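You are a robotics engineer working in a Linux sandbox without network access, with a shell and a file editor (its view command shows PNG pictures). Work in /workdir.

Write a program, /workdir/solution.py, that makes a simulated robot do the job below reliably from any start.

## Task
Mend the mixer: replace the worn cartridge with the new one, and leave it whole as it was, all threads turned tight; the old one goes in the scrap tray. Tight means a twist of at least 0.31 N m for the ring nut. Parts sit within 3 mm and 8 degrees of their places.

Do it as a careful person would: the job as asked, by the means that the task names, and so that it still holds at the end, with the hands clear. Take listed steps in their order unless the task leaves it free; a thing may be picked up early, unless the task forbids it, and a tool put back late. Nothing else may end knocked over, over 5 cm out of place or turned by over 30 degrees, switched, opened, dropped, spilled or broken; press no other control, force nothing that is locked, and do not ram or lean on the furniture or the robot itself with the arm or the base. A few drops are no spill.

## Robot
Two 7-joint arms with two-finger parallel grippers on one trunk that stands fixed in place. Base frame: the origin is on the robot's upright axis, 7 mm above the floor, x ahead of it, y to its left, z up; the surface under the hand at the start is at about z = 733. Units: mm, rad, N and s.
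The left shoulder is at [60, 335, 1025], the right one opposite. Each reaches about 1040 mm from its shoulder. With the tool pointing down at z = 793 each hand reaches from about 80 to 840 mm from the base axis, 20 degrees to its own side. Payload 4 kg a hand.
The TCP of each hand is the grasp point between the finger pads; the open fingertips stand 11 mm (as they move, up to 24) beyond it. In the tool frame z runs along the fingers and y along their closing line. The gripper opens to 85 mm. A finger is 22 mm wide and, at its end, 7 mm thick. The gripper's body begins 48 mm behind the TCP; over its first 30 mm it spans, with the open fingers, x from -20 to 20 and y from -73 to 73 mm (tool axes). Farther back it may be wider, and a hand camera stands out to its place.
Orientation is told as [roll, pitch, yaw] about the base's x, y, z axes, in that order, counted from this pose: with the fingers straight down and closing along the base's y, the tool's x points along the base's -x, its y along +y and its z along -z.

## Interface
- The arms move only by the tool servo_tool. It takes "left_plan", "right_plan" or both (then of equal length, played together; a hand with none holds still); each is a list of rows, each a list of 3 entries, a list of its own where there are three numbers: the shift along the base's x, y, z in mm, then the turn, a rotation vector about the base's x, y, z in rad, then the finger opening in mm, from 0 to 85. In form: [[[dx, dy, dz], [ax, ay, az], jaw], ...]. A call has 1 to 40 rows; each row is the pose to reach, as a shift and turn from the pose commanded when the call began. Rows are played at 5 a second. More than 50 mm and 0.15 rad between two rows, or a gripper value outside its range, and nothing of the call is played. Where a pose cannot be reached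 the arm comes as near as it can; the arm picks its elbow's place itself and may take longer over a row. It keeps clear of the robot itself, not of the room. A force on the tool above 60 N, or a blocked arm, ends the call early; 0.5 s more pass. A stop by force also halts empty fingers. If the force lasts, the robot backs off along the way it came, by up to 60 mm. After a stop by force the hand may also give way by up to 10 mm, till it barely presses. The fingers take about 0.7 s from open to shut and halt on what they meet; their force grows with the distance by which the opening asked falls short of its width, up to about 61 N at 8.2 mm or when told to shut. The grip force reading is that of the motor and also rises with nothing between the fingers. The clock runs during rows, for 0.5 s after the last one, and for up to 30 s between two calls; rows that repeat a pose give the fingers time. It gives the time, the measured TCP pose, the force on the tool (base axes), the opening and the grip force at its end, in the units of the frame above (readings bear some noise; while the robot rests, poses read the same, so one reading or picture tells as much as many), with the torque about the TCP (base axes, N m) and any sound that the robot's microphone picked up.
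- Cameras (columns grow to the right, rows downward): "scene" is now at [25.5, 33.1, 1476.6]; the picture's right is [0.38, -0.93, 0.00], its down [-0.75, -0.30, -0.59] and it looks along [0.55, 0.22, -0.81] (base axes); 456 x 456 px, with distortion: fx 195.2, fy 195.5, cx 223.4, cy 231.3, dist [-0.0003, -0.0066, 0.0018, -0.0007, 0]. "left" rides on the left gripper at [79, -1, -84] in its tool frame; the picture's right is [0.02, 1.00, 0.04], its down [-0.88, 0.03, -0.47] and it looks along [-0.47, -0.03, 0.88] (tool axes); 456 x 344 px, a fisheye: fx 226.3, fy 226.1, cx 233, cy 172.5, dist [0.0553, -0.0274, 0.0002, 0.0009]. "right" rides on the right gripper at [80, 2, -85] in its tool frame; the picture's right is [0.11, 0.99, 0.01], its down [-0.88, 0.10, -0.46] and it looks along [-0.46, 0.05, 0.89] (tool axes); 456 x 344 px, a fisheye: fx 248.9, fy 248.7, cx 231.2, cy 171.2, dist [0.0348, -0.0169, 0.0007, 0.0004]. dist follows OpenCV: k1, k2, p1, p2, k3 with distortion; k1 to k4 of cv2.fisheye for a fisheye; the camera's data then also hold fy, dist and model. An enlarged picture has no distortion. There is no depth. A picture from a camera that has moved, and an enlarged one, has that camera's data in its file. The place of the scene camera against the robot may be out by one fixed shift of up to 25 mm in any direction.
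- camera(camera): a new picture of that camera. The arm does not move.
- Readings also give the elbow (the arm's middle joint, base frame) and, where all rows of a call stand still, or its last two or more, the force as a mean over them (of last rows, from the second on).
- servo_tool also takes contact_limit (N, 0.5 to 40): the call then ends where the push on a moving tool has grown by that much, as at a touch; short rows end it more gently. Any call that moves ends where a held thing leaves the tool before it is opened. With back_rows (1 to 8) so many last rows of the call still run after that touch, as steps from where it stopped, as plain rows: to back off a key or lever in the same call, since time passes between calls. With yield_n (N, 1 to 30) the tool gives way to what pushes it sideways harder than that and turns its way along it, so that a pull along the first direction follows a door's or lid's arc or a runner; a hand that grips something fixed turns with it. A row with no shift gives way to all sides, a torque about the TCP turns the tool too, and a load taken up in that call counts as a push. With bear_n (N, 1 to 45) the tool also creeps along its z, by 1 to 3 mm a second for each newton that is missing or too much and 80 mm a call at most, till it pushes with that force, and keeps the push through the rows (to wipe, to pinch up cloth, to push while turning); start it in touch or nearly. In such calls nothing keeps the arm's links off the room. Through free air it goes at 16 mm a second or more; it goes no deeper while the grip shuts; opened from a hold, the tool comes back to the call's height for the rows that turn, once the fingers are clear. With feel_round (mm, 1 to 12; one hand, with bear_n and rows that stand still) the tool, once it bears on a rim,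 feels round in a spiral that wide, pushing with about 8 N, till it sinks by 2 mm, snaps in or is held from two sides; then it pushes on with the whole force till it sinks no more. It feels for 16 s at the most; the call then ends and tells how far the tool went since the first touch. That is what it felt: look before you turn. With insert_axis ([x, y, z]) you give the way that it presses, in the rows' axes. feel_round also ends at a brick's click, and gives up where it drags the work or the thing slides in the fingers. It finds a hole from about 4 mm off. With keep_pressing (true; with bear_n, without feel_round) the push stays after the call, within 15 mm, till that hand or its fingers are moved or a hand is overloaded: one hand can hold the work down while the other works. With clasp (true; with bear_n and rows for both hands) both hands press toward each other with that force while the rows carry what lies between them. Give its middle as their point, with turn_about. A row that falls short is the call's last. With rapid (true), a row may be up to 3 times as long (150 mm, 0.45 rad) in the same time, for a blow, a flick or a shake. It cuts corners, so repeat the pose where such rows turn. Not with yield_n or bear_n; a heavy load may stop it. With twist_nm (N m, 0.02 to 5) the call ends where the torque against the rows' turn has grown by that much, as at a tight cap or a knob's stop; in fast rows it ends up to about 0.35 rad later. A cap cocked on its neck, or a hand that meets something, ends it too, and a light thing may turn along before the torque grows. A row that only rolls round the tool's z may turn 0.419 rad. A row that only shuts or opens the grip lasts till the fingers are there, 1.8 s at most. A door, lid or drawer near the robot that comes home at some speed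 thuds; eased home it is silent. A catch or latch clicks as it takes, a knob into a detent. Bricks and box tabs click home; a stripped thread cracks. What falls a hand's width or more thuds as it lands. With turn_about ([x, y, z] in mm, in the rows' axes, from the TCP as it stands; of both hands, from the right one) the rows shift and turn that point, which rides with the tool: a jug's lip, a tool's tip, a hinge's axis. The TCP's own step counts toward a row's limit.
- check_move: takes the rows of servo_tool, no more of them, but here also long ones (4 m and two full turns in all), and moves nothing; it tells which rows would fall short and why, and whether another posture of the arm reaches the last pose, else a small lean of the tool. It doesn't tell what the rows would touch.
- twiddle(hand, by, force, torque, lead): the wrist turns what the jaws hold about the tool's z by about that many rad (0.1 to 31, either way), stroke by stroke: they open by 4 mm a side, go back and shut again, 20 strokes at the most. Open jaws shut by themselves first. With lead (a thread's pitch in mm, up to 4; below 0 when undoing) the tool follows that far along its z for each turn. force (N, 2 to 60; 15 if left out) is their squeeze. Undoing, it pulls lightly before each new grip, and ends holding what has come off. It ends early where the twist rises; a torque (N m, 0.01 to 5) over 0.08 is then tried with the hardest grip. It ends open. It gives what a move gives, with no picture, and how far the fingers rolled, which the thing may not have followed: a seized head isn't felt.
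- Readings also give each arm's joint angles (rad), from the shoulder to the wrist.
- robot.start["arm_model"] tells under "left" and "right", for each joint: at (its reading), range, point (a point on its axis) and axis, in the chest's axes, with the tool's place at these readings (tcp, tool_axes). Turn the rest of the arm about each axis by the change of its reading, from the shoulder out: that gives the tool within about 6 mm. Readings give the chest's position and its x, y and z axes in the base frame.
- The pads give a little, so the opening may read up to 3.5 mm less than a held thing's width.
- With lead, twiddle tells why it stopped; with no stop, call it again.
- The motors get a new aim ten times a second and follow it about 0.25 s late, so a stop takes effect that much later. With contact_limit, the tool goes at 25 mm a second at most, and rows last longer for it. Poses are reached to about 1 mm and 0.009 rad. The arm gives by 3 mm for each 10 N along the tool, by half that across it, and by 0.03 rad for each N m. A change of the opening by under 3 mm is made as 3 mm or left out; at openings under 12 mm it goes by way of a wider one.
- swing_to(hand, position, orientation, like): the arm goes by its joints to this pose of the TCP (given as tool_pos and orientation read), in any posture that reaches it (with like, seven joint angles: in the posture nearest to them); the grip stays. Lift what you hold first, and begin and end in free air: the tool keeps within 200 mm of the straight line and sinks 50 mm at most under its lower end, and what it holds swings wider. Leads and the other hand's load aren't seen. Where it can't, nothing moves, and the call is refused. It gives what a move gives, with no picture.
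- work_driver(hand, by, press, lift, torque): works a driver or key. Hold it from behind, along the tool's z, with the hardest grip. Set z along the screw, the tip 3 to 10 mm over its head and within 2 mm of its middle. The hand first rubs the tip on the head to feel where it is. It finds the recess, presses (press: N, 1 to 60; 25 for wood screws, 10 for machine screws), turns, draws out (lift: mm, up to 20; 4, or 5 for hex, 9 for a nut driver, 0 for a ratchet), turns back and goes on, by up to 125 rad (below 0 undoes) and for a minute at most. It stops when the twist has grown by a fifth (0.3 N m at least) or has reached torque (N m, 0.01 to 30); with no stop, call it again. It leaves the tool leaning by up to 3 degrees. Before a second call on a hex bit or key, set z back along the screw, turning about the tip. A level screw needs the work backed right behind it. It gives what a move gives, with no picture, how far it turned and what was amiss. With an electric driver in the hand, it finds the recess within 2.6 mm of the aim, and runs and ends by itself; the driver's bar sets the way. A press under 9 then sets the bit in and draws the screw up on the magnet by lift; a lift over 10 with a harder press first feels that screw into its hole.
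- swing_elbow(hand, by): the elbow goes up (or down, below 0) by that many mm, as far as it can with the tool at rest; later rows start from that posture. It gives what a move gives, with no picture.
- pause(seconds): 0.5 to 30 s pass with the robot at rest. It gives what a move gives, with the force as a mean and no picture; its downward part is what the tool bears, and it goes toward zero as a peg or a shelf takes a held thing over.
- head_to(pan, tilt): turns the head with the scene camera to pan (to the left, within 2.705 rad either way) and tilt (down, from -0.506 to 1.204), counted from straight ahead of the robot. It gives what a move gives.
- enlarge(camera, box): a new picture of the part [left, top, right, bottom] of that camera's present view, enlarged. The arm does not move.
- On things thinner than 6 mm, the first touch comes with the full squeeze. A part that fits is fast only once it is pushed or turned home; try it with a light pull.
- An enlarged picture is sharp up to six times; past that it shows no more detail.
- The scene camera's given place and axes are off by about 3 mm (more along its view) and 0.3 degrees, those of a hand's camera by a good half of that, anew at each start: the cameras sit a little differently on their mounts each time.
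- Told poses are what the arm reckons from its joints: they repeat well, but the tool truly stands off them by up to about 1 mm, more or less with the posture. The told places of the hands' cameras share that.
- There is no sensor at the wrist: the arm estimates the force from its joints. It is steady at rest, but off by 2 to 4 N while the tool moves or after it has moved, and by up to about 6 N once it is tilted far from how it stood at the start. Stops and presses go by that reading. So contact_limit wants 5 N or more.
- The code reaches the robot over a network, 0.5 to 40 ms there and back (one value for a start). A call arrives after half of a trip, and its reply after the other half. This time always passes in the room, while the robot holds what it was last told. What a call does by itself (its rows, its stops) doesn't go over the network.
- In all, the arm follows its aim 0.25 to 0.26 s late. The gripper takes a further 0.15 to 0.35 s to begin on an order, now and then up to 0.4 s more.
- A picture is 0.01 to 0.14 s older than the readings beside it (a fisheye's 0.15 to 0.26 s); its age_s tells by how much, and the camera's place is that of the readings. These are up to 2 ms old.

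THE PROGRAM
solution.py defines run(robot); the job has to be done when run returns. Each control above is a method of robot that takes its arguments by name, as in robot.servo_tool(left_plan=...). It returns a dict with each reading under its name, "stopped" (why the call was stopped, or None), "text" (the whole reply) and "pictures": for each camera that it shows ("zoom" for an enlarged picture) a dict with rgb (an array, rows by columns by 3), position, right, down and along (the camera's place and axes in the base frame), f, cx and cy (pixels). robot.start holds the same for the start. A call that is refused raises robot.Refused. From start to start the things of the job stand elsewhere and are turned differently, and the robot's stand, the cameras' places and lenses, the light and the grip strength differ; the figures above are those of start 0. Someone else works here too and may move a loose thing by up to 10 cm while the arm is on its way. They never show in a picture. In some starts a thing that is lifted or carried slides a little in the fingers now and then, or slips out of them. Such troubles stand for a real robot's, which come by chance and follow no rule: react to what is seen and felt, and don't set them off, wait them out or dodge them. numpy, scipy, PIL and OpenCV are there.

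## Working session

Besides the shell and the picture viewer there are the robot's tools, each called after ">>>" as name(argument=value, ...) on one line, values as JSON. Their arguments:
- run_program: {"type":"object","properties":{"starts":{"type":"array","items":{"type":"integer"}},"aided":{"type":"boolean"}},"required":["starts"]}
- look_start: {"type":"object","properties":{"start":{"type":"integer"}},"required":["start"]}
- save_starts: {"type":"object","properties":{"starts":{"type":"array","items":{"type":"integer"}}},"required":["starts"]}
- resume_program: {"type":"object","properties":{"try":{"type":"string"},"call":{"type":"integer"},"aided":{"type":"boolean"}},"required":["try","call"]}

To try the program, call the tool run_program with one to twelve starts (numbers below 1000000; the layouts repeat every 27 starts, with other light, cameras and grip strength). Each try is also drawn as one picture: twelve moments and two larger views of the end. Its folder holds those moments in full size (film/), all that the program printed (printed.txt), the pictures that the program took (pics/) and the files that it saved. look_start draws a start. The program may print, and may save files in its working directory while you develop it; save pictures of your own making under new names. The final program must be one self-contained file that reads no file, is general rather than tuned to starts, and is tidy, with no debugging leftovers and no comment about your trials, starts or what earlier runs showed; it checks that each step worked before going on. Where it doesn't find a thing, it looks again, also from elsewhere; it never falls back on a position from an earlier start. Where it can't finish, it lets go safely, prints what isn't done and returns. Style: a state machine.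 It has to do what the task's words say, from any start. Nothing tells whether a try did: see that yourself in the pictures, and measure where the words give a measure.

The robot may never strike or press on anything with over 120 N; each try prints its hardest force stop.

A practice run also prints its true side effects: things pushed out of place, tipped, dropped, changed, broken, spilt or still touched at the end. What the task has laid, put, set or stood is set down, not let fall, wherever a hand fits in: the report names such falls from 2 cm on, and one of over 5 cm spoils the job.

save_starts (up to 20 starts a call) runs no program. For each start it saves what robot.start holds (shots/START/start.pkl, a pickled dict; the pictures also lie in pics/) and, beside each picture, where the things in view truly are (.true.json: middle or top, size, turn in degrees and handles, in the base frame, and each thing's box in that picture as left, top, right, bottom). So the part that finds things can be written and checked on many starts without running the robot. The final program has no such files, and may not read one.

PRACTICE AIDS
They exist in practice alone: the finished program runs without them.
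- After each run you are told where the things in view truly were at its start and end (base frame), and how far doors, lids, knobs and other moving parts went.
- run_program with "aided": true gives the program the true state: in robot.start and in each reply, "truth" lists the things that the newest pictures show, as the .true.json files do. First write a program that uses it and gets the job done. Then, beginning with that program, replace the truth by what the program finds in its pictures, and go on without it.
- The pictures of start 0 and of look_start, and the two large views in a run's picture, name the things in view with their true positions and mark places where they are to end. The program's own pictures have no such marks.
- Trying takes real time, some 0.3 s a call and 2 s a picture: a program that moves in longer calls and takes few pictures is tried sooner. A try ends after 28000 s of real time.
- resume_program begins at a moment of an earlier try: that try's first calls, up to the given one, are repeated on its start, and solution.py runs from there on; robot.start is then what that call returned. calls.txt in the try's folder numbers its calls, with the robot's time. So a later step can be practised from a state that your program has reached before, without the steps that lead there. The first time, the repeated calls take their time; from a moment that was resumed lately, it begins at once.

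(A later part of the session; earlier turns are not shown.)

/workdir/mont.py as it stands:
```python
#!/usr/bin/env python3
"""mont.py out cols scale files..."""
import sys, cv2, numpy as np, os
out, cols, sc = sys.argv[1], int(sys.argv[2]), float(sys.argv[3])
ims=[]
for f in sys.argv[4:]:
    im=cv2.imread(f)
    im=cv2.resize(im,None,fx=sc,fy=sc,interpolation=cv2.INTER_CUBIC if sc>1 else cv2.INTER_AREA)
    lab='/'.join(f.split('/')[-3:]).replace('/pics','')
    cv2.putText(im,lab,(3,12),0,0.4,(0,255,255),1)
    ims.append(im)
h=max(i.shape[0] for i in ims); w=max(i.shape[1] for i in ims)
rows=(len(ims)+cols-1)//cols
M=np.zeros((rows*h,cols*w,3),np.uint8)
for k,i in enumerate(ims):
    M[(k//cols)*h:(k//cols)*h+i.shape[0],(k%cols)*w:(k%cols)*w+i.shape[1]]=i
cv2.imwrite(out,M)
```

>>> run_program(starts=[14,15,16,17,18,19,20,21,22,23,24,25], aided=false)

```text
start 14: the program ran to its end; ended at 658 s after 421 calls; force stops 0; side effects: none; picture: runs/042_start14/film.png
truly, at the start (base frame, mm): new cartridge middle [596.0, 8.0, 775.0], turned 57.0 degrees; mixer lever middle [681.0, 146.0, 875.0], turned -95.0 degrees; dome cover middle [678.0, 115.0, 847.0], turned -95.0 degrees; scrap tray top [572.0, -223.0, 743.0], turned -89.0 degrees
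truly, at the end (base frame, mm): new cartridge middle [678.0, 113.0, 848.0], turned -95.0 degrees; stop ring middle [678.0, 114.0, 863.0], turned 153.0 degrees; mixer lever middle [681.0, 146.0, 875.0], turned -95.0 degrees; dome cover middle [678.0, 115.0, 847.0], turned -95.0 degrees; worn cartridge middle [571.0, -225.0, 779.0], turned -125.0 degrees; scrap tray top [572.0, -223.0, 743.0], turned -89.0 degrees
The lever is on the table.
The stop ring is on the table.
The dome cover is on the table.
The ring nut is on the table.
The worn cartridge is in the scrap tray.
The new cartridge is on the mixer.
The ring nut has taken a twist of 0.66 N m.
The ring nut is on the mixer.
The dome cover is on the mixer.
Setback in LIFT: the stop ring slipped out of the fingers
The stop ring is on the mixer.
The lever is on the mixer.
The mixer is mended and the worn cartridge is in the scrap tray.

start 15: the program ran to its end; ended at 708 s after 428 calls; force stops 0; side effects: none; picture: runs/042_start15/film.png
truly, at the start (base frame, mm): new cartridge middle [530.0, 217.0, 771.0], turned 64.0 degrees; mixer lever middle [612.0, 150.0, 871.0], turned -86.0 degrees; dome cover middle [614.0, 118.0, 842.0], turned -86.0 degrees; scrap tray top [603.0, -204.0, 738.0], turned -123.0 degrees; scrap tray middle [603.0, -204.0, 748.0], turned -123.0 degrees
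truly, at the end (base frame, mm): new cartridge middle [614.0, 117.0, 844.0], turned -87.0 degrees; mixer lever middle [612.0, 150.0, 871.0], turned -87.0 degrees; dome cover middle [614.0, 118.0, 842.0], turned -87.0 degrees; worn cartridge middle [604.0, -206.0, 775.0], turned -102.0 degrees; scrap tray top [603.0, -204.0, 738.0], turned -123.0 degrees
The lever is on the table.
The stop ring is on the table.
The dome cover is on the table.
The ring nut is on the table.
The worn cartridge is in the scrap tray.
The new cartridge is on the mixer.
The ring nut has taken a twist of 0.65 N m.
The ring nut is on the mixer.
The dome cover is on the mixer.
The stop ring is on the mixer.
The lever is on the mixer.
The mixer is mended and the worn cartridge is in the scrap tray.

start 16: the program ran to its end; ended at 660 s after 411 calls; force stops 0; side effects: none; picture: runs/042_start16/film.png
truly, at the start (base frame, mm): new cartridge middle [740.0, 164.0, 777.0], turned -13.0 degrees; mixer lever middle [625.0, 199.0, 875.0], turned -85.0 degrees; dome cover middle [628.0, 168.0, 847.0], turned -85.0 degrees; scrap tray top [607.0, -216.0, 745.0], turned -114.0 degrees
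truly, at the end (base frame, mm): new cartridge middle [629.0, 167.0, 848.0], turned -86.0 degrees; mixer lever middle [626.0, 199.0, 875.0], turned -86.0 degrees; dome cover middle [628.0, 168.0, 847.0], turned -85.0 degrees; worn cartridge middle [609.0, -218.0, 781.0], turned -85.0 degrees; scrap tray top [607.0, -216.0, 746.0], turned -114.0 degrees
The lever is on the table.
The stop ring is on the table.
The dome cover is on the table.
The ring nut is on the table.
The worn cartridge is in the scrap tray.
The new cartridge is on the mixer.
The ring nut has taken a twist of 0.65 N m.
The ring nut is on the mixer.
The dome cover is on the mixer.
The stop ring is on the mixer.
The lever is on the mixer.
The mixer is mended and the worn cartridge is in the scrap tray.

start 17: the program ran to its end; ended at 643 s after 399 calls; force stops 0; side effects: none; picture: runs/042_start17/film.png
truly, at the start (base frame, mm): new cartridge middle [603.0, -39.0, 768.0], turned 12.0 degrees; mixer lever middle [672.0, 162.0, 866.0], turned -94.0 degrees; dome cover middle [670.0, 131.0, 838.0], turned -94.0 degrees; scrap tray top [649.0, -256.0, 737.0], turned -142.0 degrees; scrap tray middle [649.0, -256.0, 746.0], turned -142.0 degrees
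truly, at the end (base frame, mm): new cartridge middle [671.0, 130.0, 839.0], turned -94.0 degrees; mixer lever middle [673.0, 162.0, 866.0], turned -94.0 degrees; dome cover middle [670.0, 131.0, 838.0], turned -94.0 degrees; worn cartridge middle [652.0, -255.0, 772.0], turned 26.0 degrees; scrap tray top [650.0, -256.0, 737.0], turned -142.0 degrees
The lever is on the table.
The stop ring is on the table.
The dome cover is on the table.
The ring nut is on the table.
The worn cartridge is in the scrap tray.
The new cartridge is on the mixer.
The ring nut has taken a twist of 0.70 N m.
The ring nut is on the mixer.
The dome cover is on the mixer.
The stop ring is on the mixer.
The lever is on the mixer.
The mixer is mended and the worn cartridge is in the scrap tray.

start 18: the program ran to its end; ended at 667 s after 408 calls; force stops 0; side effects: none; picture: runs/042_start18/film.png
truly, at the start (base frame, mm): new cartridge middle [548.0, 199.0, 772.0], turned 76.0 degrees; mixer lever middle [719.0, 192.0, 869.0], turned -93.0 degrees; dome cover middle [718.0, 161.0, 841.0], turned -93.0 degrees; scrap tray top [614.0, -62.0, 740.0], turned 33.0 degrees; scrap tray middle [614.0, -62.0, 751.0], turned 33.0 degrees
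truly, at the end (base frame, mm): new cartridge middle [718.0, 160.0, 842.0], turned -93.0 degrees; stop ring middle [718.0, 161.0, 857.0], turned -93.0 degrees; mixer lever middle [720.0, 192.0, 869.0], turned -93.0 degrees; ring nut middle [718.0, 161.0, 839.0], turned 150.0 degrees; dome cover middle [718.0, 161.0, 841.0], turned -93.0 degrees; worn cartridge middle [617.0, -63.0, 776.0], turned -47.0 degrees; scrap tray top [614.0, -62.0, 740.0], turned 33.0 degrees
The lever is on the table.
The stop ring is on the table.
The dome cover is on the table.
The ring nut is on the table.
The worn cartridge is in the scrap tray.
The new cartridge is on the mixer.
The ring nut has taken a twist of 0.64 N m.
The ring nut is on the mixer.
The dome cover is on the mixer.
The stop ring is on the mixer.
The lever is on the mixer.
The mixer is mended and the worn cartridge is in the scrap tray.

start 19: the program ran to its end; ended at 568 s after 362 calls; force stops 0; side effects: none; picture: runs/042_start19/film.png
truly, at the start (base frame, mm): new cartridge middle [411.0, 209.0, 780.0], turned 12.0 degrees; mixer lever middle [582.0, 282.0, 877.0], turned -85.0 degrees; dome cover middle [585.0, 252.0, 849.0], turned -85.0 degrees; scrap tray top [463.0, -89.0, 750.0], turned -108.0 degrees; scrap tray middle [463.0, -89.0, 760.0], turned -108.0 degrees
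truly, at the end (base frame, mm): new cartridge middle [585.0, 250.0, 850.0], turned -85.0 degrees; stop ring middle [586.0, 252.0, 865.0], turned -84.0 degrees; mixer lever middle [583.0, 282.0, 877.0], turned -85.0 degrees; ring nut middle [585.0, 252.0, 847.0], turned -88.0 degrees; dome cover middle [585.0, 252.0, 849.0], turned -85.0 degrees; worn cartridge middle [465.0, -90.0, 785.0], turned -84.0 degrees; scrap tray top [464.0, -89.0, 750.0], turned -108.0 degrees
The lever is on the table.
The stop ring is on the table.
The dome cover is on the table.
The ring nut is on the table.
The worn cartridge is in the scrap tray.
The new cartridge is on the mixer.
The ring nut has taken a twist of 0.61 N m.
The ring nut is on the mixer.
The dome cover is on the mixer.
The stop ring is on the mixer.
The lever is on the mixer.
The mixer is mended and the worn cartridge is in the scrap tray.

start 20: the program ran to its end; ended at 585 s after 370 calls; force stops 0; side effects: none; picture: runs/042_start20/film.png
truly, at the start (base frame, mm): new cartridge middle [639.0, 20.0, 785.0], turned -62.0 degrees; mixer lever middle [694.0, 149.0, 885.0], turned -94.0 degrees; dome cover middle [692.0, 118.0, 856.0], turned -94.0 degrees; scrap tray top [587.0, -119.0, 754.0], turned -89.0 degrees
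truly, at the end (base frame, mm): new cartridge middle [692.0, 117.0, 858.0], turned -94.0 degrees; mixer lever middle [694.0, 149.0, 885.0], turned -94.0 degrees; ring nut middle [692.0, 118.0, 854.0], turned -127.0 degrees; dome cover middle [692.0, 118.0, 856.0], turned -94.0 degrees; worn cartridge middle [587.0, -121.0, 790.0], turned -94.0 degrees; scrap tray top [587.0, -119.0, 754.0], turned -89.0 degrees
The lever is on the table.
The stop ring is on the table.
The dome cover is on the table.
The ring nut is on the table.
The worn cartridge is in the scrap tray.
The new cartridge is on the mixer.
The ring nut has taken a twist of 0.61 N m.
The ring nut is on the mixer.
The dome cover is on the mixer.
The stop ring is on the mixer.
The lever is on the mixer.
The mixer is mended and the worn cartridge is in the scrap tray.

start 21: the program ran to its end; ended at 737 s after 452 calls; force stops 0; side effects: none; picture: runs/042_start21/film.png
truly, at the start (base frame, mm): new cartridge middle [800.0, 218.0, 780.0], turned 142.0 degrees; mixer lever middle [724.0, 342.0, 875.0], turned -85.0 degrees; dome cover middle [726.0, 312.0, 848.0], turned -85.0 degrees; scrap tray top [627.0, 138.0, 750.0], turned 123.0 degrees; scrap tray middle [627.0, 138.0, 760.0], turned 123.0 degrees
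truly, at the end (base frame, mm): new cartridge middle [727.0, 311.0, 850.0], turned -85.0 degrees; stop ring middle [727.0, 312.0, 864.0], turned -85.0 degrees; mixer lever middle [724.0, 342.0, 876.0], turned -85.0 degrees; ring nut middle [726.0, 312.0, 846.0], turned -178.0 degrees; dome cover middle [726.0, 312.0, 848.0], turned -177.0 degrees; worn cartridge middle [629.0, 137.0, 784.0], turned -85.0 degrees; scrap tray top [627.0, 138.0, 750.0], turned 123.0 degrees
The lever is on the table.
The stop ring is on the table.
Setback in LIFT: the dome cover slipped out of the fingers
The dome cover is on the table.
The ring nut is on the table.
The worn cartridge is in the scrap tray.
The new cartridge is on the mixer.
The ring nut has taken a twist of 0.67 N m.
The ring nut is on the mixer.
Setback in PICK_UP: the dome cover is not seen where it should be
The dome cover is on the mixer.
The stop ring is on the mixer.
The lever is on the mixer.
The mixer is mended and the worn cartridge is in the scrap tray.

start 22: the program ran to its end; ended at 632 s after 398 calls; force stops 0; side effects: none; picture: runs/042_start22/film.png
truly, at the start (base frame, mm): new cartridge middle [669.0, 71.0, 775.0], turned 145.0 degrees; mixer lever middle [582.0, 107.0, 870.0], turned -90.0 degrees; dome cover middle [581.0, 77.0, 843.0], turned -90.0 degrees; scrap tray top [427.0, -114.0, 744.0], turned 138.0 degrees; scrap tray middle [427.0, -114.0, 754.0], turned 138.0 degrees
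truly, at the end (base frame, mm): new cartridge middle [582.0, 76.0, 844.0], turned -91.0 degrees; mixer lever middle [582.0, 107.0, 870.0], turned -91.0 degrees; dome cover middle [581.0, 77.0, 843.0], turned -90.0 degrees; worn cartridge middle [429.0, -117.0, 779.0], turned -76.0 degrees; scrap tray top [427.0, -114.0, 744.0], turned 138.0 degrees
The lever is on the table.
The stop ring is on the table.
The dome cover is on the table.
The ring nut is on the table.
The worn cartridge is in the scrap tray.
The new cartridge is on the mixer.
The ring nut has taken a twist of 0.70 N m.
The ring nut is on the mixer.
The dome cover is on the mixer.
The stop ring is on the mixer.
The lever is on the mixer.
The mixer is mended and the worn cartridge is in the scrap tray.

start 23: the program ran to its end; ended at 612 s after 386 calls; force stops 0; side effects: none; picture: runs/042_start23/film.png
truly, at the start (base frame, mm): new cartridge middle [476.0, 357.0, 773.0], turned 59.0 degrees; mixer lever middle [618.0, 434.0, 876.0], turned -86.0 degrees; dome cover middle [620.0, 402.0, 847.0], turned -86.0 degrees; scrap tray top [641.0, 239.0, 740.0], turned 179.0 degrees; scrap tray middle [641.0, 239.0, 750.0], turned 179.0 degrees
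truly, at the end (base frame, mm): new cartridge middle [620.0, 401.0, 848.0], turned -87.0 degrees; stop ring middle [620.0, 402.0, 864.0], turned -86.0 degrees; mixer lever middle [618.0, 434.0, 876.0], turned -87.0 degrees; ring nut middle [620.0, 402.0, 844.0], turned -136.0 degrees; dome cover middle [620.0, 402.0, 847.0], turned -87.0 degrees; worn cartridge middle [644.0, 238.0, 777.0], turned -26.0 degrees; scrap tray top [641.0, 239.0, 740.0], turned 179.0 degrees
The lever is on the table.
The stop ring is on the table.
The dome cover is on the table.
The ring nut is on the table.
The worn cartridge is in the scrap tray.
The new cartridge is on the mixer.
The ring nut has taken a twist of 0.86 N m.
The ring nut is on the mixer.
The dome cover is on the mixer.
The stop ring is on the mixer.
The lever is on the mixer.
The mixer is mended and the worn cartridge is in the scrap tray.

start 24: the program ran to its end; ended at 598 s after 379 calls; force stops 0; side effects: none; picture: runs/042_start24/film.png
truly, at the start (base frame, mm): new cartridge middle [740.0, -237.0, 773.0], turned 13.0 degrees; mixer lever middle [644.0, -35.0, 874.0], turned -94.0 degrees; dome cover middle [641.0, -67.0, 845.0], turned -94.0 degrees; scrap tray top [616.0, -343.0, 740.0], turned -106.0 degrees; scrap tray middle [616.0, -343.0, 750.0], turned -106.0 degrees
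truly, at the end (base frame, mm): new cartridge middle [641.0, -68.0, 846.0], turned -94.0 degrees; mixer lever middle [644.0, -35.0, 874.0], turned -94.0 degrees; dome cover middle [641.0, -67.0, 845.0], turned -94.0 degrees; worn cartridge middle [617.0, -345.0, 777.0], turned -94.0 degrees; scrap tray top [616.0, -343.0, 740.0], turned -106.0 degrees; scrap tray middle [616.0, -343.0, 750.0], turned -106.0 degrees
The lever is on the table.
The stop ring is on the table.
The dome cover is on the table.
The ring nut is on the table.
The worn cartridge is in the scrap tray.
The new cartridge is on the mixer.
The ring nut has taken a twist of 0.65 N m.
The ring nut is on the mixer.
The dome cover is on the mixer.
The stop ring is on the mixer.
The lever is on the mixer.
The mixer is mended and the worn cartridge is in the scrap tray.

start 25: the program ran to its end; ended at 703 s after 432 calls; force stops 0; side effects: none; picture: runs/042_start25/film.png
truly, at the start (base frame, mm): new cartridge middle [531.0, 7.0, 766.0], turned -147.0 degrees; mixer lever middle [630.0, 198.0, 862.0], turned -94.0 degrees; dome cover middle [628.0, 168.0, 835.0], turned -94.0 degrees; scrap tray top [649.0, -73.0, 735.0], turned -125.0 degrees
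truly, at the end (base frame, mm): new cartridge middle [628.0, 166.0, 836.0], turned -93.0 degrees; stop ring middle [628.0, 167.0, 851.0], turned -94.0 degrees; mixer lever middle [630.0, 198.0, 862.0], turned -93.0 degrees; ring nut middle [628.0, 168.0, 833.0], turned -109.0 degrees; dome cover middle [628.0, 168.0, 835.0], turned 173.0 degrees; worn cartridge middle [650.0, -76.0, 770.0], turned -93.0 degrees; scrap tray top [649.0, -73.0, 735.0], turned -125.0 degrees
The lever is on the table.
The stop ring is on the table.
The dome cover is on the table.
The ring nut is on the table.
The worn cartridge is in the scrap tray.
The new cartridge is on the mixer.
The ring nut has taken a twist of 0.72 N m.
The ring nut is on the mixer.
Setback in PICK_UP: the dome cover is not seen where it should be
The dome cover is on the mixer.
The stop ring is on the mixer.
The lever is on the mixer.
The mixer is mended and the worn cartridge is in the scrap tray.
```

```bash
cd /workdir && cat dev/src/d_things.py
```

```text
# ---------------------------------------------------------------- the things

# Each shape stands on z = 0 with its round piece first; keys point along x, spout and handle
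# against it. The true size differs by some percent and is measured.
MIXER = [
    Lathe((0, 3.3), (28.8, 3.3), (28.8, 10.4), (25.7, 10.4), (25.7, 94.6), (25.1, 95.2),
          (20, 95.2), (20, 103.8), (19.1, 104.7), (18.2, 104.7), (17.3, 103.8), (17.3, 71.2),
          (0, 71.2)),
    box((-59, 59), (-47.4, 47.4), (0, 3.2)),
    bar((-119.7, -20), (-17.1, 17.1), (50, 71), 6)]
CARTRIDGE = [
    Lathe((0, 0), (15.4, 0), (16.7, 1.3), (16.7, 33.9), (16.1, 34.5), (11.45, 34.5),
          (11.45, 45.9), (10.45, 46.9), (8.6, 46.9), (8.6, 53.6), (7.6, 54.6), (0, 54.6)),
    box((-4.35, 4.35), (-4.35, 4.35), (54.6, 70.4)),
    box((15, 19.4), (-2.5, 2.5), (1.9, 32.6))]
NUT = [Lathe((20.05, 1), (21, 0), (22.25, 0), (22.8, 1), (22.15, 14.2), (12.25, 14.2),
             (12.25, 9.8), (20.05, 9.8))]
DOME = [Lathe((24.15, 0), (25.75, 0), (25.75, 16.3), (22.9, 20.8), (15.2, 20.8), (15.2, 16.3),
              (24.15, 15.5))]
RING = [Lathe((9.9, 0), (13.9, 0), (13.9, 8.25), (9.9, 8.25), (9, 7.3), (9, 0.9), (9.9, 0))]
LEVER = [
    Lathe((23, 0), (25.7, 0), (25.7, 27.3), (22.95, 30.6), (0, 30.6), (0, 20), (23, 20)),
    bar((-86.7, -22), (-11.3, 11.3), (23.4, 29.1), 1.7),
    Spot(-13.3, 3.8, 30.6, 2.4), Spot(-13.3, -3.8, 30.6, 2.4)]


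def tray_shape(length, width, height=30, wall=7):
    x, y = length / 2, width / 2
    return [box((-x, x), (-y, y), (0, 4)),
            box((-x, wall - x), (-y, y), (0, height)), box((x - wall, x), (-y, y), (0, height)),
            box((-x, x), (-y, wall - y), (0, height)), box((-x, x), (y - wall, y), (0, height))]


def is_black(red, green, blue):
    return np.maximum(red, green) < 0.42


def is_red(red, green, blue):
    return (red > 1.45 * green) & (red > 1.5 * blue) & (red > 0.3)


def is_brass(red, green, blue):
    return (green > 1.6 * blue) & (red < 1.8 * green)


def is_blue(red, green, blue):
    return (blue > 1.8 * red) & (blue > 1.3 * green) & (blue > 0.4)


def is_tan(red, green, blue):
    warm = (1.15 * blue < red) & (red < np.minimum(2 * blue, 1.4 * green))
    return warm & (abs(green - 0.55) < 0.3)


FALLEN = 0.8                        # the tilt beyond which a part no longer counts as standing


class Place(Enum):
    MIXER = "on the mixer"
    TABLE = "on the table"
    TRAY = "in the scrap tray"
    HAND = "in the hand"
    UNKNOWN = "not found"


@dataclass(eq=False)
class Part:
    name: str
    shape: list
    colour: object
    seat: float                     # height of its underside on the mixer
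    hold: float                     # height over its underside at which it is gripped
    waist: float                    # its width there
    feet: list                      # such heights and widths for when it has fallen, best first
    lift: float                     # the rise that takes it clear of the mixer
    snug: float                     # the last stretch to its seat, over which it may resist
    tug: float                      # the pull that may be needed to get it off
    push: float = 12.0              # the push with which it is put on
    sag: float = 0.0                # its tilt on the mixer
    place: Place = Place.MIXER
    pose: object = None

    def __post_init__(self):
        self.foot, self.girth = self.feet[0]

    @property
    def keyed(self):
        return len(self.shape) > 1

    @property
    def radius(self):
        return self.shape[0].section[:, 0].max()

    @property
    def middle(self):
        return self.shape[0].section[:, 1].max() / 2

    @property
    def fallen(self):
        return self.pose is not None and tilt(self.pose) > FALLEN

    @property
    def width(self):
        return self.girth if self.fallen else self.waist


# ---------------------------------------------------------------- the hand

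PAD_CORNER = 4.8


def fingertip(gap):
    """How far the fingertips stand beyond the TCP at this opening."""
    return math.sqrt(57.15**2 - (gap / 2 - 5.3)**2) - 32.2


def pad_shape(gap):
    tip, face = fingertip(gap), gap / 2 + 0.27
    corner = [(tip - PAD_CORNER * (1 - math.sin(a)), PAD_CORNER * (1 - math.cos(a)) - 11)
              for a in np.linspace(0, math.pi / 2, 5)]
    side = [(tip - 37.5, -11), *corner]
    outline = side + [(z, -x) for z, x in reversed(side)]
    return [Prism(outline, *sorted([sign * (face + inner), sign * (face + outer)]), 1, False)
            for sign in (-1, 1) for inner, outer in ((0, 1.57), (1.57, 6.62))]


@lru_cache(maxsize=None)
def gripper_shape(gap):
    tip, face = fingertip(gap), gap / 2
    shape = [box((-20, 20), (-45, 45), (-105, -48))]
    for sign in (-1, 1):
        for half, across, along in (
                (11, (face, face + 7), (tip - 38, tip)),
                (11, (face + 7, face + 14), (tip - 43, tip - 7)),
                (20, (face, face + 31), (-60, tip - 41)),
                (20, (20, 65 + gap / 8), (-98, -55))):
            shape.append(box((-half, half), sorted(sign * np.array(across)), along))
    return shape


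@lru_cache(maxsize=None)
def hand_skin(gap):
    """Points on the gripper, wrist and camera, in the tool's frame."""
    rest = [Lathe((0, -200), (46, -200), (46, -150), (40, -100), (0, -100)),
            box((-53, -30), (-15, 15), (-127, -85)), box((66, 101), (-14, 14), (-121, -80)),
            box((35, 80), (-46, 46), (-175, -140))]
    return Body(gripper_shape(gap) + rest, np.eye(4)).skin()[::2]
```

View /workdir/runs/042_start14/film.png

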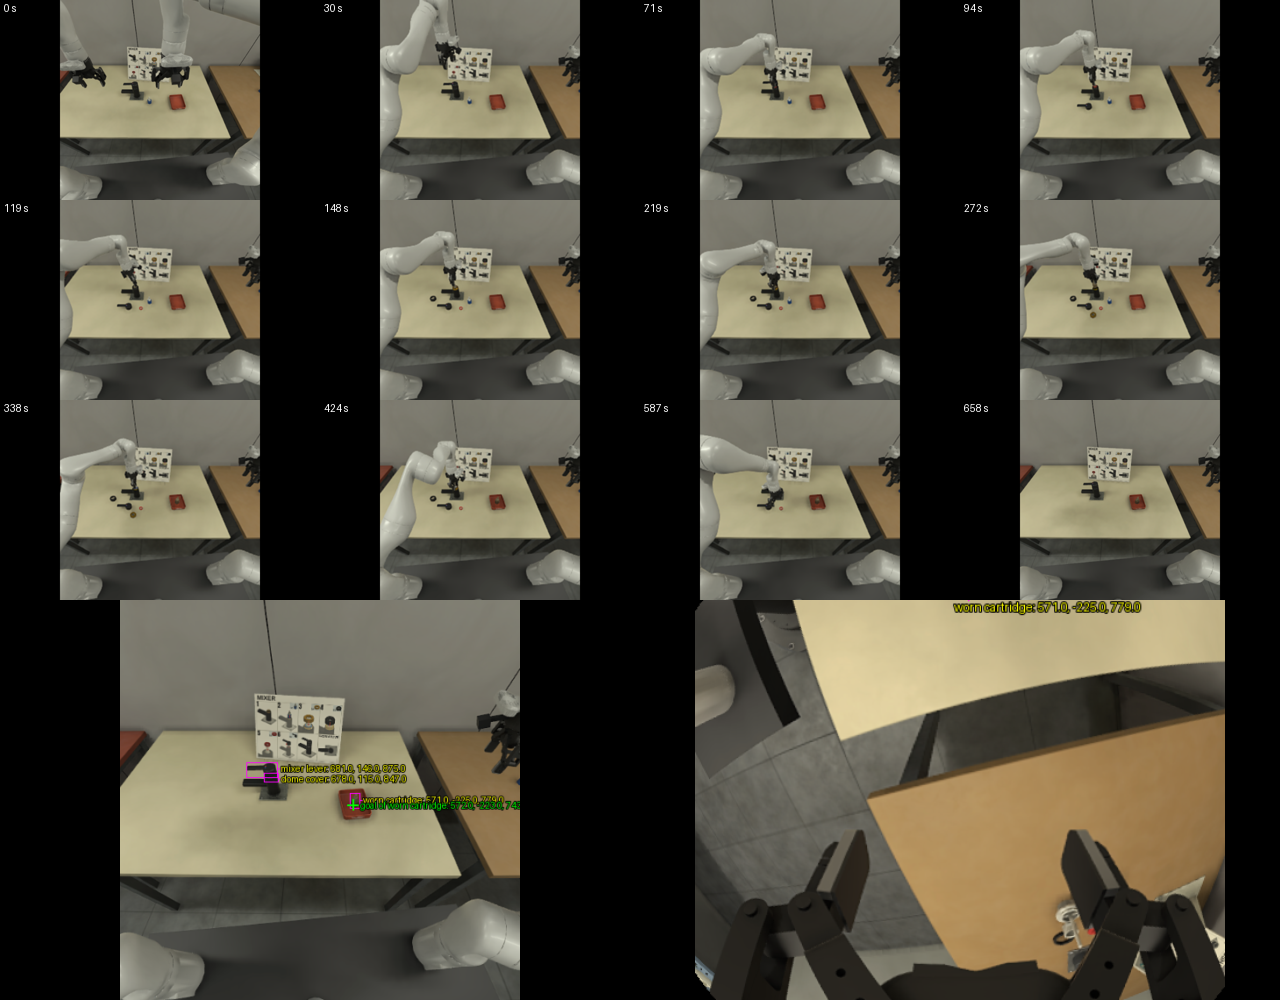

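```bash
cd /workdir && ls runs/042_start14/pics/*.png | wc -l; ls runs/042_start14/pics/*zoom*.png | tail -32 | tr '\n' ' '; python mont.py /tmp/m1.png 6 0.55 $(ls runs/042_start14/pics/*zoom*.png | tail -30 | head -24); ls /workdir/*.png /workdir/dev/*.png 2>/dev/null | head -30
```

```text
75
runs/042_start14/pics/246_zoom.png runs/042_start14/pics/266_zoom.png runs/042_start14/pics/273_zoom.png runs/042_start14/pics/276_zoom.png runs/042_start14/pics/279_zoom.png runs/042_start14/pics/282_zoom.png runs/042_start14/pics/289_zoom.png runs/042_start14/pics/340_zoom.png runs/042_start14/pics/348_zoom.png runs/042_start14/pics/351_zoom.png runs/042_start14/pics/354_zoom.png runs/042_start14/pics/357_zoom.png runs/042_start14/pics/362_zoom.png runs/042_start14/pics/383_zoom.png runs/042_start14/pics/387_zoom.png runs/042_start14/pics/390_zoom.png runs/042_start14/pics/393_zoom.png runs/042_start14/pics/405_zoom.png runs/042_start14/pics/409_zoom.png runs/042_start14/pics/413_zoom.png runs/042_start14/pics/418_zoom.png runs/042_start14/pics/421_zoom.png runs/042_start14/pics/424_zoom.png runs/042_start14/pics/427_zoom.png runs/042_start14/pics/432_zoom.png runs/042_start14/pics/441_zoom.png runs/042_start14/pics/445_zoom.png runs/042_start14/pics/448_zoom.png runs/042_start14/pics/451_zoom.png runs/042_start14/pics/454_zoom.png runs/042_start14/pics/458_zoom.png runs/042_start14/pics/467_zoom.png 
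```

View /tmp/m1.png

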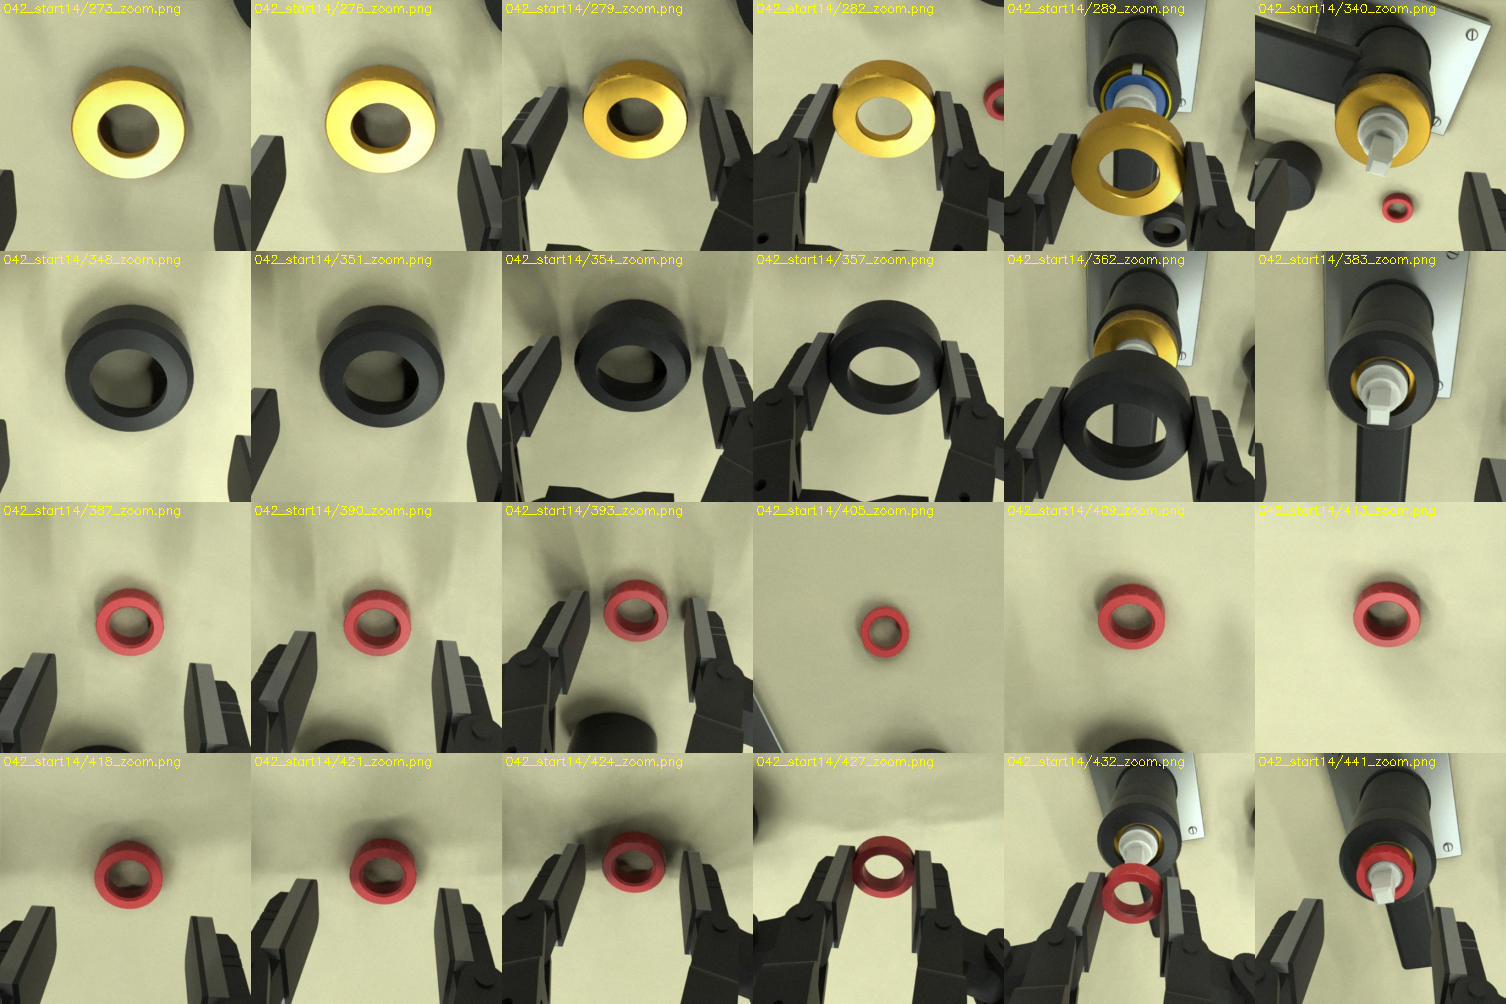

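```bash
cd /workdir && cat dev/src/f_bench.py
```

```text
# ---------------------------------------------------------------- what is seen on the table

class Bench:
    """What is known of the table and the things on it, and how pictures add to that."""

    CELL = 5
    LOW, HIGH = np.array([200, -1100]), np.array([1200, 1100])
    FAIR_FIT, GOOD_FIT = 0.3, 0.4

    def __init__(self):
        self.lever = Part("lever", LEVER, is_black, seat=120.3, hold=8, waist=51.4,
                          feet=[(8, 51.4)], lift=40, snug=14, tug=3, sag=0.049)
        self.ring = Part("stop ring", RING, is_red, seat=118.3, hold=6, waist=27.8,
                         feet=[(2, 27.8)], lift=40, snug=6.5, tug=3)
        self.dome = Part("dome cover", DOME, is_black, seat=95.4, hold=7.5, waist=51.6,
                         feet=[(7.5, 51.6)], lift=55, snug=7, tug=19)
        self.nut = Part("ring nut", NUT, is_brass, seat=97.6, hold=6, waist=45.6,
                        feet=[(6, 45.6)], lift=53, snug=7, tug=5)
        self.worn = Part("worn cartridge", CARTRIDGE, is_tan, seat=71.2, hold=41.5, waist=22.9,
                         feet=[(15, 33.4), (48, 22.9), (35.2, 70.4)], lift=46, snug=26, tug=21,
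                         push=50)
        self.new = replace(self.worn, name="new cartridge", colour=is_blue, place=Place.UNKNOWN)
        self.parts = [self.lever, self.ring, self.dome, self.nut, self.worn, self.new]
        self.mixer = self.tray = None
        self.ruled_out = []         # places where a lost part only seemed to be
        self.size, self.level = 1.0, 733.0
        xs, ys = (np.arange(low, high, self.CELL) for low, high in zip(self.LOW, self.HIGH))
        self.cells = grid(xs, ys, [0]).reshape(len(xs), len(ys), 3)
        self.bare = np.zeros(self.cells.shape[:2])          # distance to the bare table's border
        self.back = np.full(self.cells.shape[:2], np.inf)   # distance to what stands behind
        self.outline = cv2.convexHull(grid(*zip(self.LOW, self.HIGH)).astype(np.int32))

    def body(self, part, pose=None):
        return Body(part.shape, part.pose if pose is None else pose, self.size)

    def centre(self, part):
        return apply(part.pose, part.middle * self.size * UP)

    def footing(self, part):
        """The point under a loose part's middle: on the table, or on what it is perched on."""
        lowest = self.body(part).pieces()[0].skin()[:, 2].min()
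        perched = lowest > self.level + 50 and self.at_mixer(part.pose, 150)
        return np.append(self.centre(part)[:2], lowest if perched else self.level)

    def stance(self, part):
        """The held part's pose when put down with its middle over the origin."""
        pose = part.pose if part.fallen else upright((0, 0, 0), heading(part.pose))
        x, y, _ = apply(pose, part.middle * self.size * UP)
        return shift(-x, -y, -self.body(part, pose).skin()[:, 2].min()) @ pose

    def seat(self, part):
        return self.mixer @ shift(z=part.seat * self.size)

    def seated(self, part):
        up = shift(z=part.middle)
        return self.body(part, self.seat(part) @ up @ turn(y=-part.sag) @ inv(up))

    def stack(self, but=None):
        """The mixer and the parts that are on it."""
        if self.mixer is None:
            return []
        return [Body(MIXER, self.mixer, self.size)] + [
            self.seated(p) for p in self.parts if p.place is Place.MIXER and p is not but]

    def spout(self):
        return self.stack()[0].pieces()[-1]

    def loose(self, but=None):
        return [self.tray] * (self.tray is not None) + [
            self.body(p) for p in self.parts
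            if p.place in (Place.TABLE, Place.TRAY) and p is not but]

    def held(self):
        return [self.body(p) for p in self.parts if p.place is Place.HAND]

    def at_mixer(self, pose, reach=20):
        return norm(pose[:2, 3] - self.mixer[:2, 3]) < reach

    def in_tray(self, part):
        floor = self.tray.pieces()[0]
        return floor.distance(np.append(self.centre(part)[:2], self.tray.pose[2, 3] + 2)) < -1

    def at(self, chart, points):
        index = np.rint((points[..., :2] - self.LOW) / self.CELL).astype(int)
        return chart[tuple(np.clip(index, 0, np.array(chart.shape) - 1).T)]

    def room(self, points, bodies):
        """Distance from each point to these bodies and to whatever leans at the table's back."""
        height = points[:, 2] - self.level
        back = self.at(self.back, points - np.outer(height, [0.25, 0, 0]))
        return np.min([np.maximum(back, height - 310), *(b.distance(points) for b in bodies)], 0)

    # the survey

    def chart(self, views):
        """Maps the bare table, and what stands behind it, from wide views."""
        cells = self.cells + self.level * UP
        bare = np.any([view.sample(view.bare, cells) for view in views], 0)
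        known = np.any([b.distance(cells) < 20 for b in self.stack() + self.loose()], 0)
        bulk = ndimage.distance_transform_edt(~(bare | known)) * self.CELL > 40
        bulk &= np.logical_or.accumulate(bare)
        self.bare = ndimage.distance_transform_edt(bare | known) * self.CELL
        self.back = ndimage.distance_transform_edt(~bulk) * self.CELL - 40
        label, _ = ndimage.label(self.bare > 10)
        table = self.cells[label == self.at(label, self.mixer[:3, 3])]
        self.outline = cv2.convexHull(table[:, :2].astype(np.int32))

    def use_up(self, pose):
        """Takes this place off the bare table, so that a retry goes elsewhere."""
        self.bare = np.minimum(self.bare, norm(self.cells[..., :2] - pose[:2, 3]))

    def find_mixer(self, views):
        """Looks for a slim dark column and fits the mixer's shape there."""
        spots = grid(np.arange(350, 950, 6), np.arange(-800, 800, 6), [self.level])
        score = np.zeros(len(spots))
        for view in views:
            dark = is_black(*view.tones) & ~view.cover()
            aside = unit(np.cross(UP, spots - view.eye))
            for height, offset in grid(np.arange(20, 150, 25), [-45, -15, 0, 15, 45]):
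                hits = view.sample(dark, spots + offset * aside + height * UP)
                score += hits * (1 if abs(offset) < 25 else -0.8)
        for _ in range(3):
            spot = spots[np.argmax(score)]
            score[norm(spots - spot) < 50] = 0
            self.mixer = shift(*spot)
            column = [body.pieces()[0] for body in self.stack()]
            fit = Fit(views, column, self.mixer, [5, 5, 8, 0, 0, 0],
                      moves(around(16, 4), around(12, 4), around(16, 4)), 8)
            self.mixer = best_turn(views, Body(MIXER, fit.motion @ self.mixer), tolerance=6)
            fit = Fit(views, self.stack(), self.mixer, [5, 5, 8, 0, 0, 0.1], catch=8)
            self.mixer = fit.motion @ self.mixer
            if fit.support > 0.25:
                self.level = self.mixer[2, 3]
                return True
        self.mixer = None
        return False

    def patches(self, view, colour, height, area, but=(), amid=0.15):
        """Patches of a colour and at least that area, laid at this height.

        They are ranked by the share of table round them, which must be over amid.
        """
        hiding = [*(body if colour is is_black else body.pieces()[0] for body in self.stack()),
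                  *(self.body(p) for p in self.parts if p.place in (Place.TABLE, Place.HAND)), *but]
        label, count = ndimage.label(ndimage.binary_opening(
            colour(*view.tones) & ~view.cover(hiding)))
        ground = view.bare | view.cover(self.stack() + self.loose() + hiding)
        found = []
        for patch in (label == k + 1 for k in range(count)):
            points = view.on_level(np.argwhere(patch)[:, ::-1], self.level + height)
            if np.sum(view.pixels_per_mm(points)**-2) > area:
                away = ndimage.distance_transform_edt(~patch)
                found.append((ground[(away > 5) & (away < 18)].mean(), points))
        return [points for share, points in sorted(found, key=first)[::-1] if share > amid]

    def find_tray(self, view, amid):
        """Takes a red patch of its size amid the table for the tray. True if it is all in view."""
        for patch in self.patches(view, is_red, 25, 1500, amid=amid):
            centre, sides, angle = cv2.minAreaRect(patch[:, :2].astype(np.float32))
            if 45 < min(sides) and max(sides) < 200:
                pose = upright((*centre, self.level), math.radians(angle))
                self.tray = Body(tray_shape(*sides), pose)
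                return min(sides) > 95 and max(sides) > 128
        return False

    def footings(self, part, view):
        """Points on which the part may rest: under patches of its colour, or on the mixer."""
        but = [Body(self.tray.shape, self.tray.pose, 1.05)] if part.colour is is_red else []
        height, area = min(part.middle, 17), part.radius**2 / 2
        for patch in self.patches(view, part.colour, height, area, but)[:5]:
            if np.ptp(patch, axis=0).max() < 150:
                yield np.append(np.median(patch[:, :2], 0), self.level)
        if self.at_mixer(view.pose, 200):
            perches = [(0, 0, max(part.seat, 103)), (-55, 0, 71), (-95, 0, 71)]
            yield from apply(self.mixer, self.size * np.array(perches))

    def find_part(self, part, arm, wide):
        """Looks closely wherever this wide view suggests that the part may be."""
        for footing in filter(self.is_open, self.footings(part, wide)):
            view = arm.zoom(footing + 12 * UP, 70)
            support = self.see_stance(part, [view], footing)
            clutter = 0.2 * (footing[2] > self.level) + max(0.7 - self.exposure(part, view), 0)
            if support > self.FAIR_FIT + clutter and self.is_open(self.footing(part)):
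                part.place = Place.TABLE
                return True
        return False

    def is_open(self, footing):
        on_table = cv2.pointPolygonTest(self.outline, tuple(footing[:2]), False) > 0
        return on_table and self.at(self.back, footing) > 0 and all(
            norm(footing - other) > 20 for other in self.ruled_out)

    # close looks

    def exposure(self, part, view):
        """The share of a loose part that the mixer does not hide."""
        return in_sight(self.body(part).skin(), view.eye, self.stack()).mean()

    def see_stance(self, part, views, footing):
        """Fits the part resting near this point, any way up. Returns how well it fits."""
        def guess(tip, yaw):
            height = max(part.middle * abs(math.cos(tip)), part.radius * math.sin(tip))
            pivot = shift(*footing + (height * self.size + 5 * abs(math.sin(2 * tip))) * UP)
            stance = turn(z=yaw) @ turn(y=tip) @ shift(z=-part.middle * self.size)
            outline = Outline(views[:1], [core.moved(pivot @ stance)], pivot)
            support, move = outline.best_move(3, wide)
            return support, pivot @ move, stance

        def attempt(pivot, stance):
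            supports = []
            for view, play, search in zip(views, (1, 0.2), (near, sightwise(views[0], pivot, 6))):
                fit = Fit([view], [core.moved(pivot @ stance)], pivot,
                          np.repeat([5 * play**0.5, 0.15 * play], 3), search, 2.5, others)
                pivot = fit.motion @ pivot
                supports.append(fit.support)
            pose = pivot @ stance
            return np.mean(supports) - self.doubt(part, pose, views[-1]), pose

        core, others = self.body(part, np.eye(4)).pieces()[0], self.stack() + self.loose(but=part)
        wide, near = moves(around(28, 2), around(28, 2)), moves(around(4, 1), around(4, 1))
        tips = np.arange(5 if part is self.ring else 9) * math.pi / 8   # the ring has no top side
        guesses = [guess(tip, yaw) for tip in tips for yaw
                   in np.linspace(0, math.tau, round(1 + 19 * math.sin(tip)), endpoint=False)]
        likeliest = [guesses[0], guesses[-1], *sorted(guesses[1:-1], key=first)[-8:]]
        support, pose = max((attempt(pivot, stance) for _, pivot, stance in likeliest), key=first)
        part.pose = best_turn(views[-1:], self.body(part, pose), others) if part.keyed else pose
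        return support

    def doubt(self, part, pose, view):
        """What speaks against this pose: being askew, inside something or short of its colour."""
        skin = self.body(part, pose).pieces()[0].skin()
        sunk = np.mean(self.room(skin, self.stack() + self.loose(but=part)) < -1)
        coloured = view.sample(part.colour(*view.tones), 0.9 * skin + 0.1 * skin.mean(0)).mean()
        return 0.05 * abs(math.sin(2 * tilt(pose))) + 0.5 * sunk + max(0.3 - 1.5 * coloured, 0)

    def see_part(self, part, view, reach):
        """Fits a loose part near where it is thought to be. True if it is there."""
        others = self.stack() + self.loose(but=part)
        body, pivot = self.body(part), shift(*self.centre(part))
        if self.exposure(part, view) < 0.4:
            return True             # under the spout, the earlier look has to do
        tipped = tilt(body.pose) > 0.05
        fit = Fit([view], body.pieces()[:1], pivot, np.repeat([3, 0.08 * tipped], 3),
                  moves(around(reach, 1.2), around(reach, 1.2)), 2, others)
        body = body.moved(fit.motion)
        if part.keyed:
            body.pose = best_turn([view], body, others)
            fit = Fit([view], [body], fit.motion @ pivot, [1, 1, 1, 0, 0, 0.05], others=others)
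            body = body.moved(fit.motion)
        seen = fit.support > (self.FAIR_FIT if part.fallen else self.GOOD_FIT)
        if seen:
            part.pose = body.pose
        return seen

    def see_held(self, part, view, tool):
        """Fits the part in the fingers, where it may have slid or tilted. True if it is there."""
        def attempt(roll, search):
            pose = pivot @ turn(x=roll)
            body = self.body(part).moved(pose @ inv(pivot))
            fit = Fit([view], [body], pose, [2, 0.5, 2, 0.01, 0.05, 0.08 * part.keyed], search, 2)
            return fit.support, fit.motion @ body.pose

        axis, closing = part.pose[:3, 2], tool[:3, 1]
        if abs(closing @ axis) > 0.7:
            return False            # held end to end, only to be laid down again
        across, skew = unit(np.cross(closing, axis)), math.asin(closing @ axis)
        pivot = frame(np.column_stack([across, np.cross(axis, across), axis]),
                      apply(part.pose, (part.foot if part.fallen else part.hold) * UP))
        near = moves(around(3, 1), around(1, 1), around(3, 1), around(0.06, 0.06),
                     around(0.05 * part.keyed, 0.05))
        far = moves(around(9, 1.5), [0], around(12, 1.5), around(0.42, 0.06))
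        rolls = np.linspace(skew, 0, 1 + int(abs(skew) / 0.06))     # the pads may square it
        support, pose = likelier(*(max((attempt(roll, search) for roll in rolls), key=first)
                                   for search in (near, far)))
        if support > self.GOOD_FIT:
            part.pose = pose
        return support > self.GOOD_FIT

    def see_mixer(self, view, but=None, reach=3):
        """Fits the mixer, leaving out a part that may not be in its seat."""
        others = self.held() + ([self.seated(but)] if but else [])
        top = shift(z=110 * self.size)
        pivot = self.mixer @ top
        fit = Fit([view], self.stack(but), pivot, [2, 2, 3, 0.004, 0.004, 0.02],
                  sightwise(view, pivot, reach), 2, others)
        if fit.support < self.FAIR_FIT:
            raise Setback("the mixer is not seen where it should be")
        seen = fit.motion @ pivot
        self.mixer = upright(seen[:3, 3], heading(seen)) @ inv(top)

    def see_mounted(self, part, view, least=GOOD_FIT):
        """Fits the part on the mixer, at any height over its seat. True if it is there."""
        def attempt(heights):
            search = moves(around(1, 1), around(1, 1), heights, yaw=around(0.15 * part.keyed, 0.03))
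            fit = Fit([view], [body], body.pose @ shift(z=part.hold),
                      [0.5, 0.5, 0.7, 0.02, 0.02, 0.05 * part.keyed], search,
                      others=self.stack(but=part))
            return fit.support, fit.motion @ body.pose

        self.see_mixer(view, but=part)
        body = self.seated(part)
        support, pose = likelier(attempt(around(1, 1)), attempt(np.arange(2, part.lift - 8)))
        if support > least:
            part.pose = pose
        return support > least

    def see_seated(self, part, view):
        """True if the part is home, judged more strictly across the line of sight than along."""
        if not self.see_mounted(part, view):
            return False
        seated = self.seated(part).pose
        aside = np.cross(part.pose[:3, 3] - seated[:3, 3], unit(seated[:3, 3] - view.eye))
        return norm(aside) < 1.6 and close(part.pose, seated, 3.5, 0.12)

    def measure_mixer(self, views):
        """Finds the size at which close views from two sides put the mixer in the same place."""
        rays = []
        for view in views:
            self.see_mixer(view, reach=15)
            self.mixer = best_turn([view], self.stack()[0], self.stack()[1:], 1.5)
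            self.see_mixer(view)
            rays.append(apply(self.mixer, 135 * self.size * UP) - view.eye)
        spread = rays[0] - rays[1]
        growth = (views[1].eye - views[0].eye) @ spread / (spread @ spread)
        if abs(self.size * growth - 1) > 0.12:
            raise Setback("two views of the mixer disagree")
        self.size *= growth
        tops = [view.eye + growth * ray for view, ray in zip(views, rays)]
        self.mixer[:3, 3] = np.mean(tops, 0) - 135 * self.size * UP
        self.level = self.mixer[2, 3]
```

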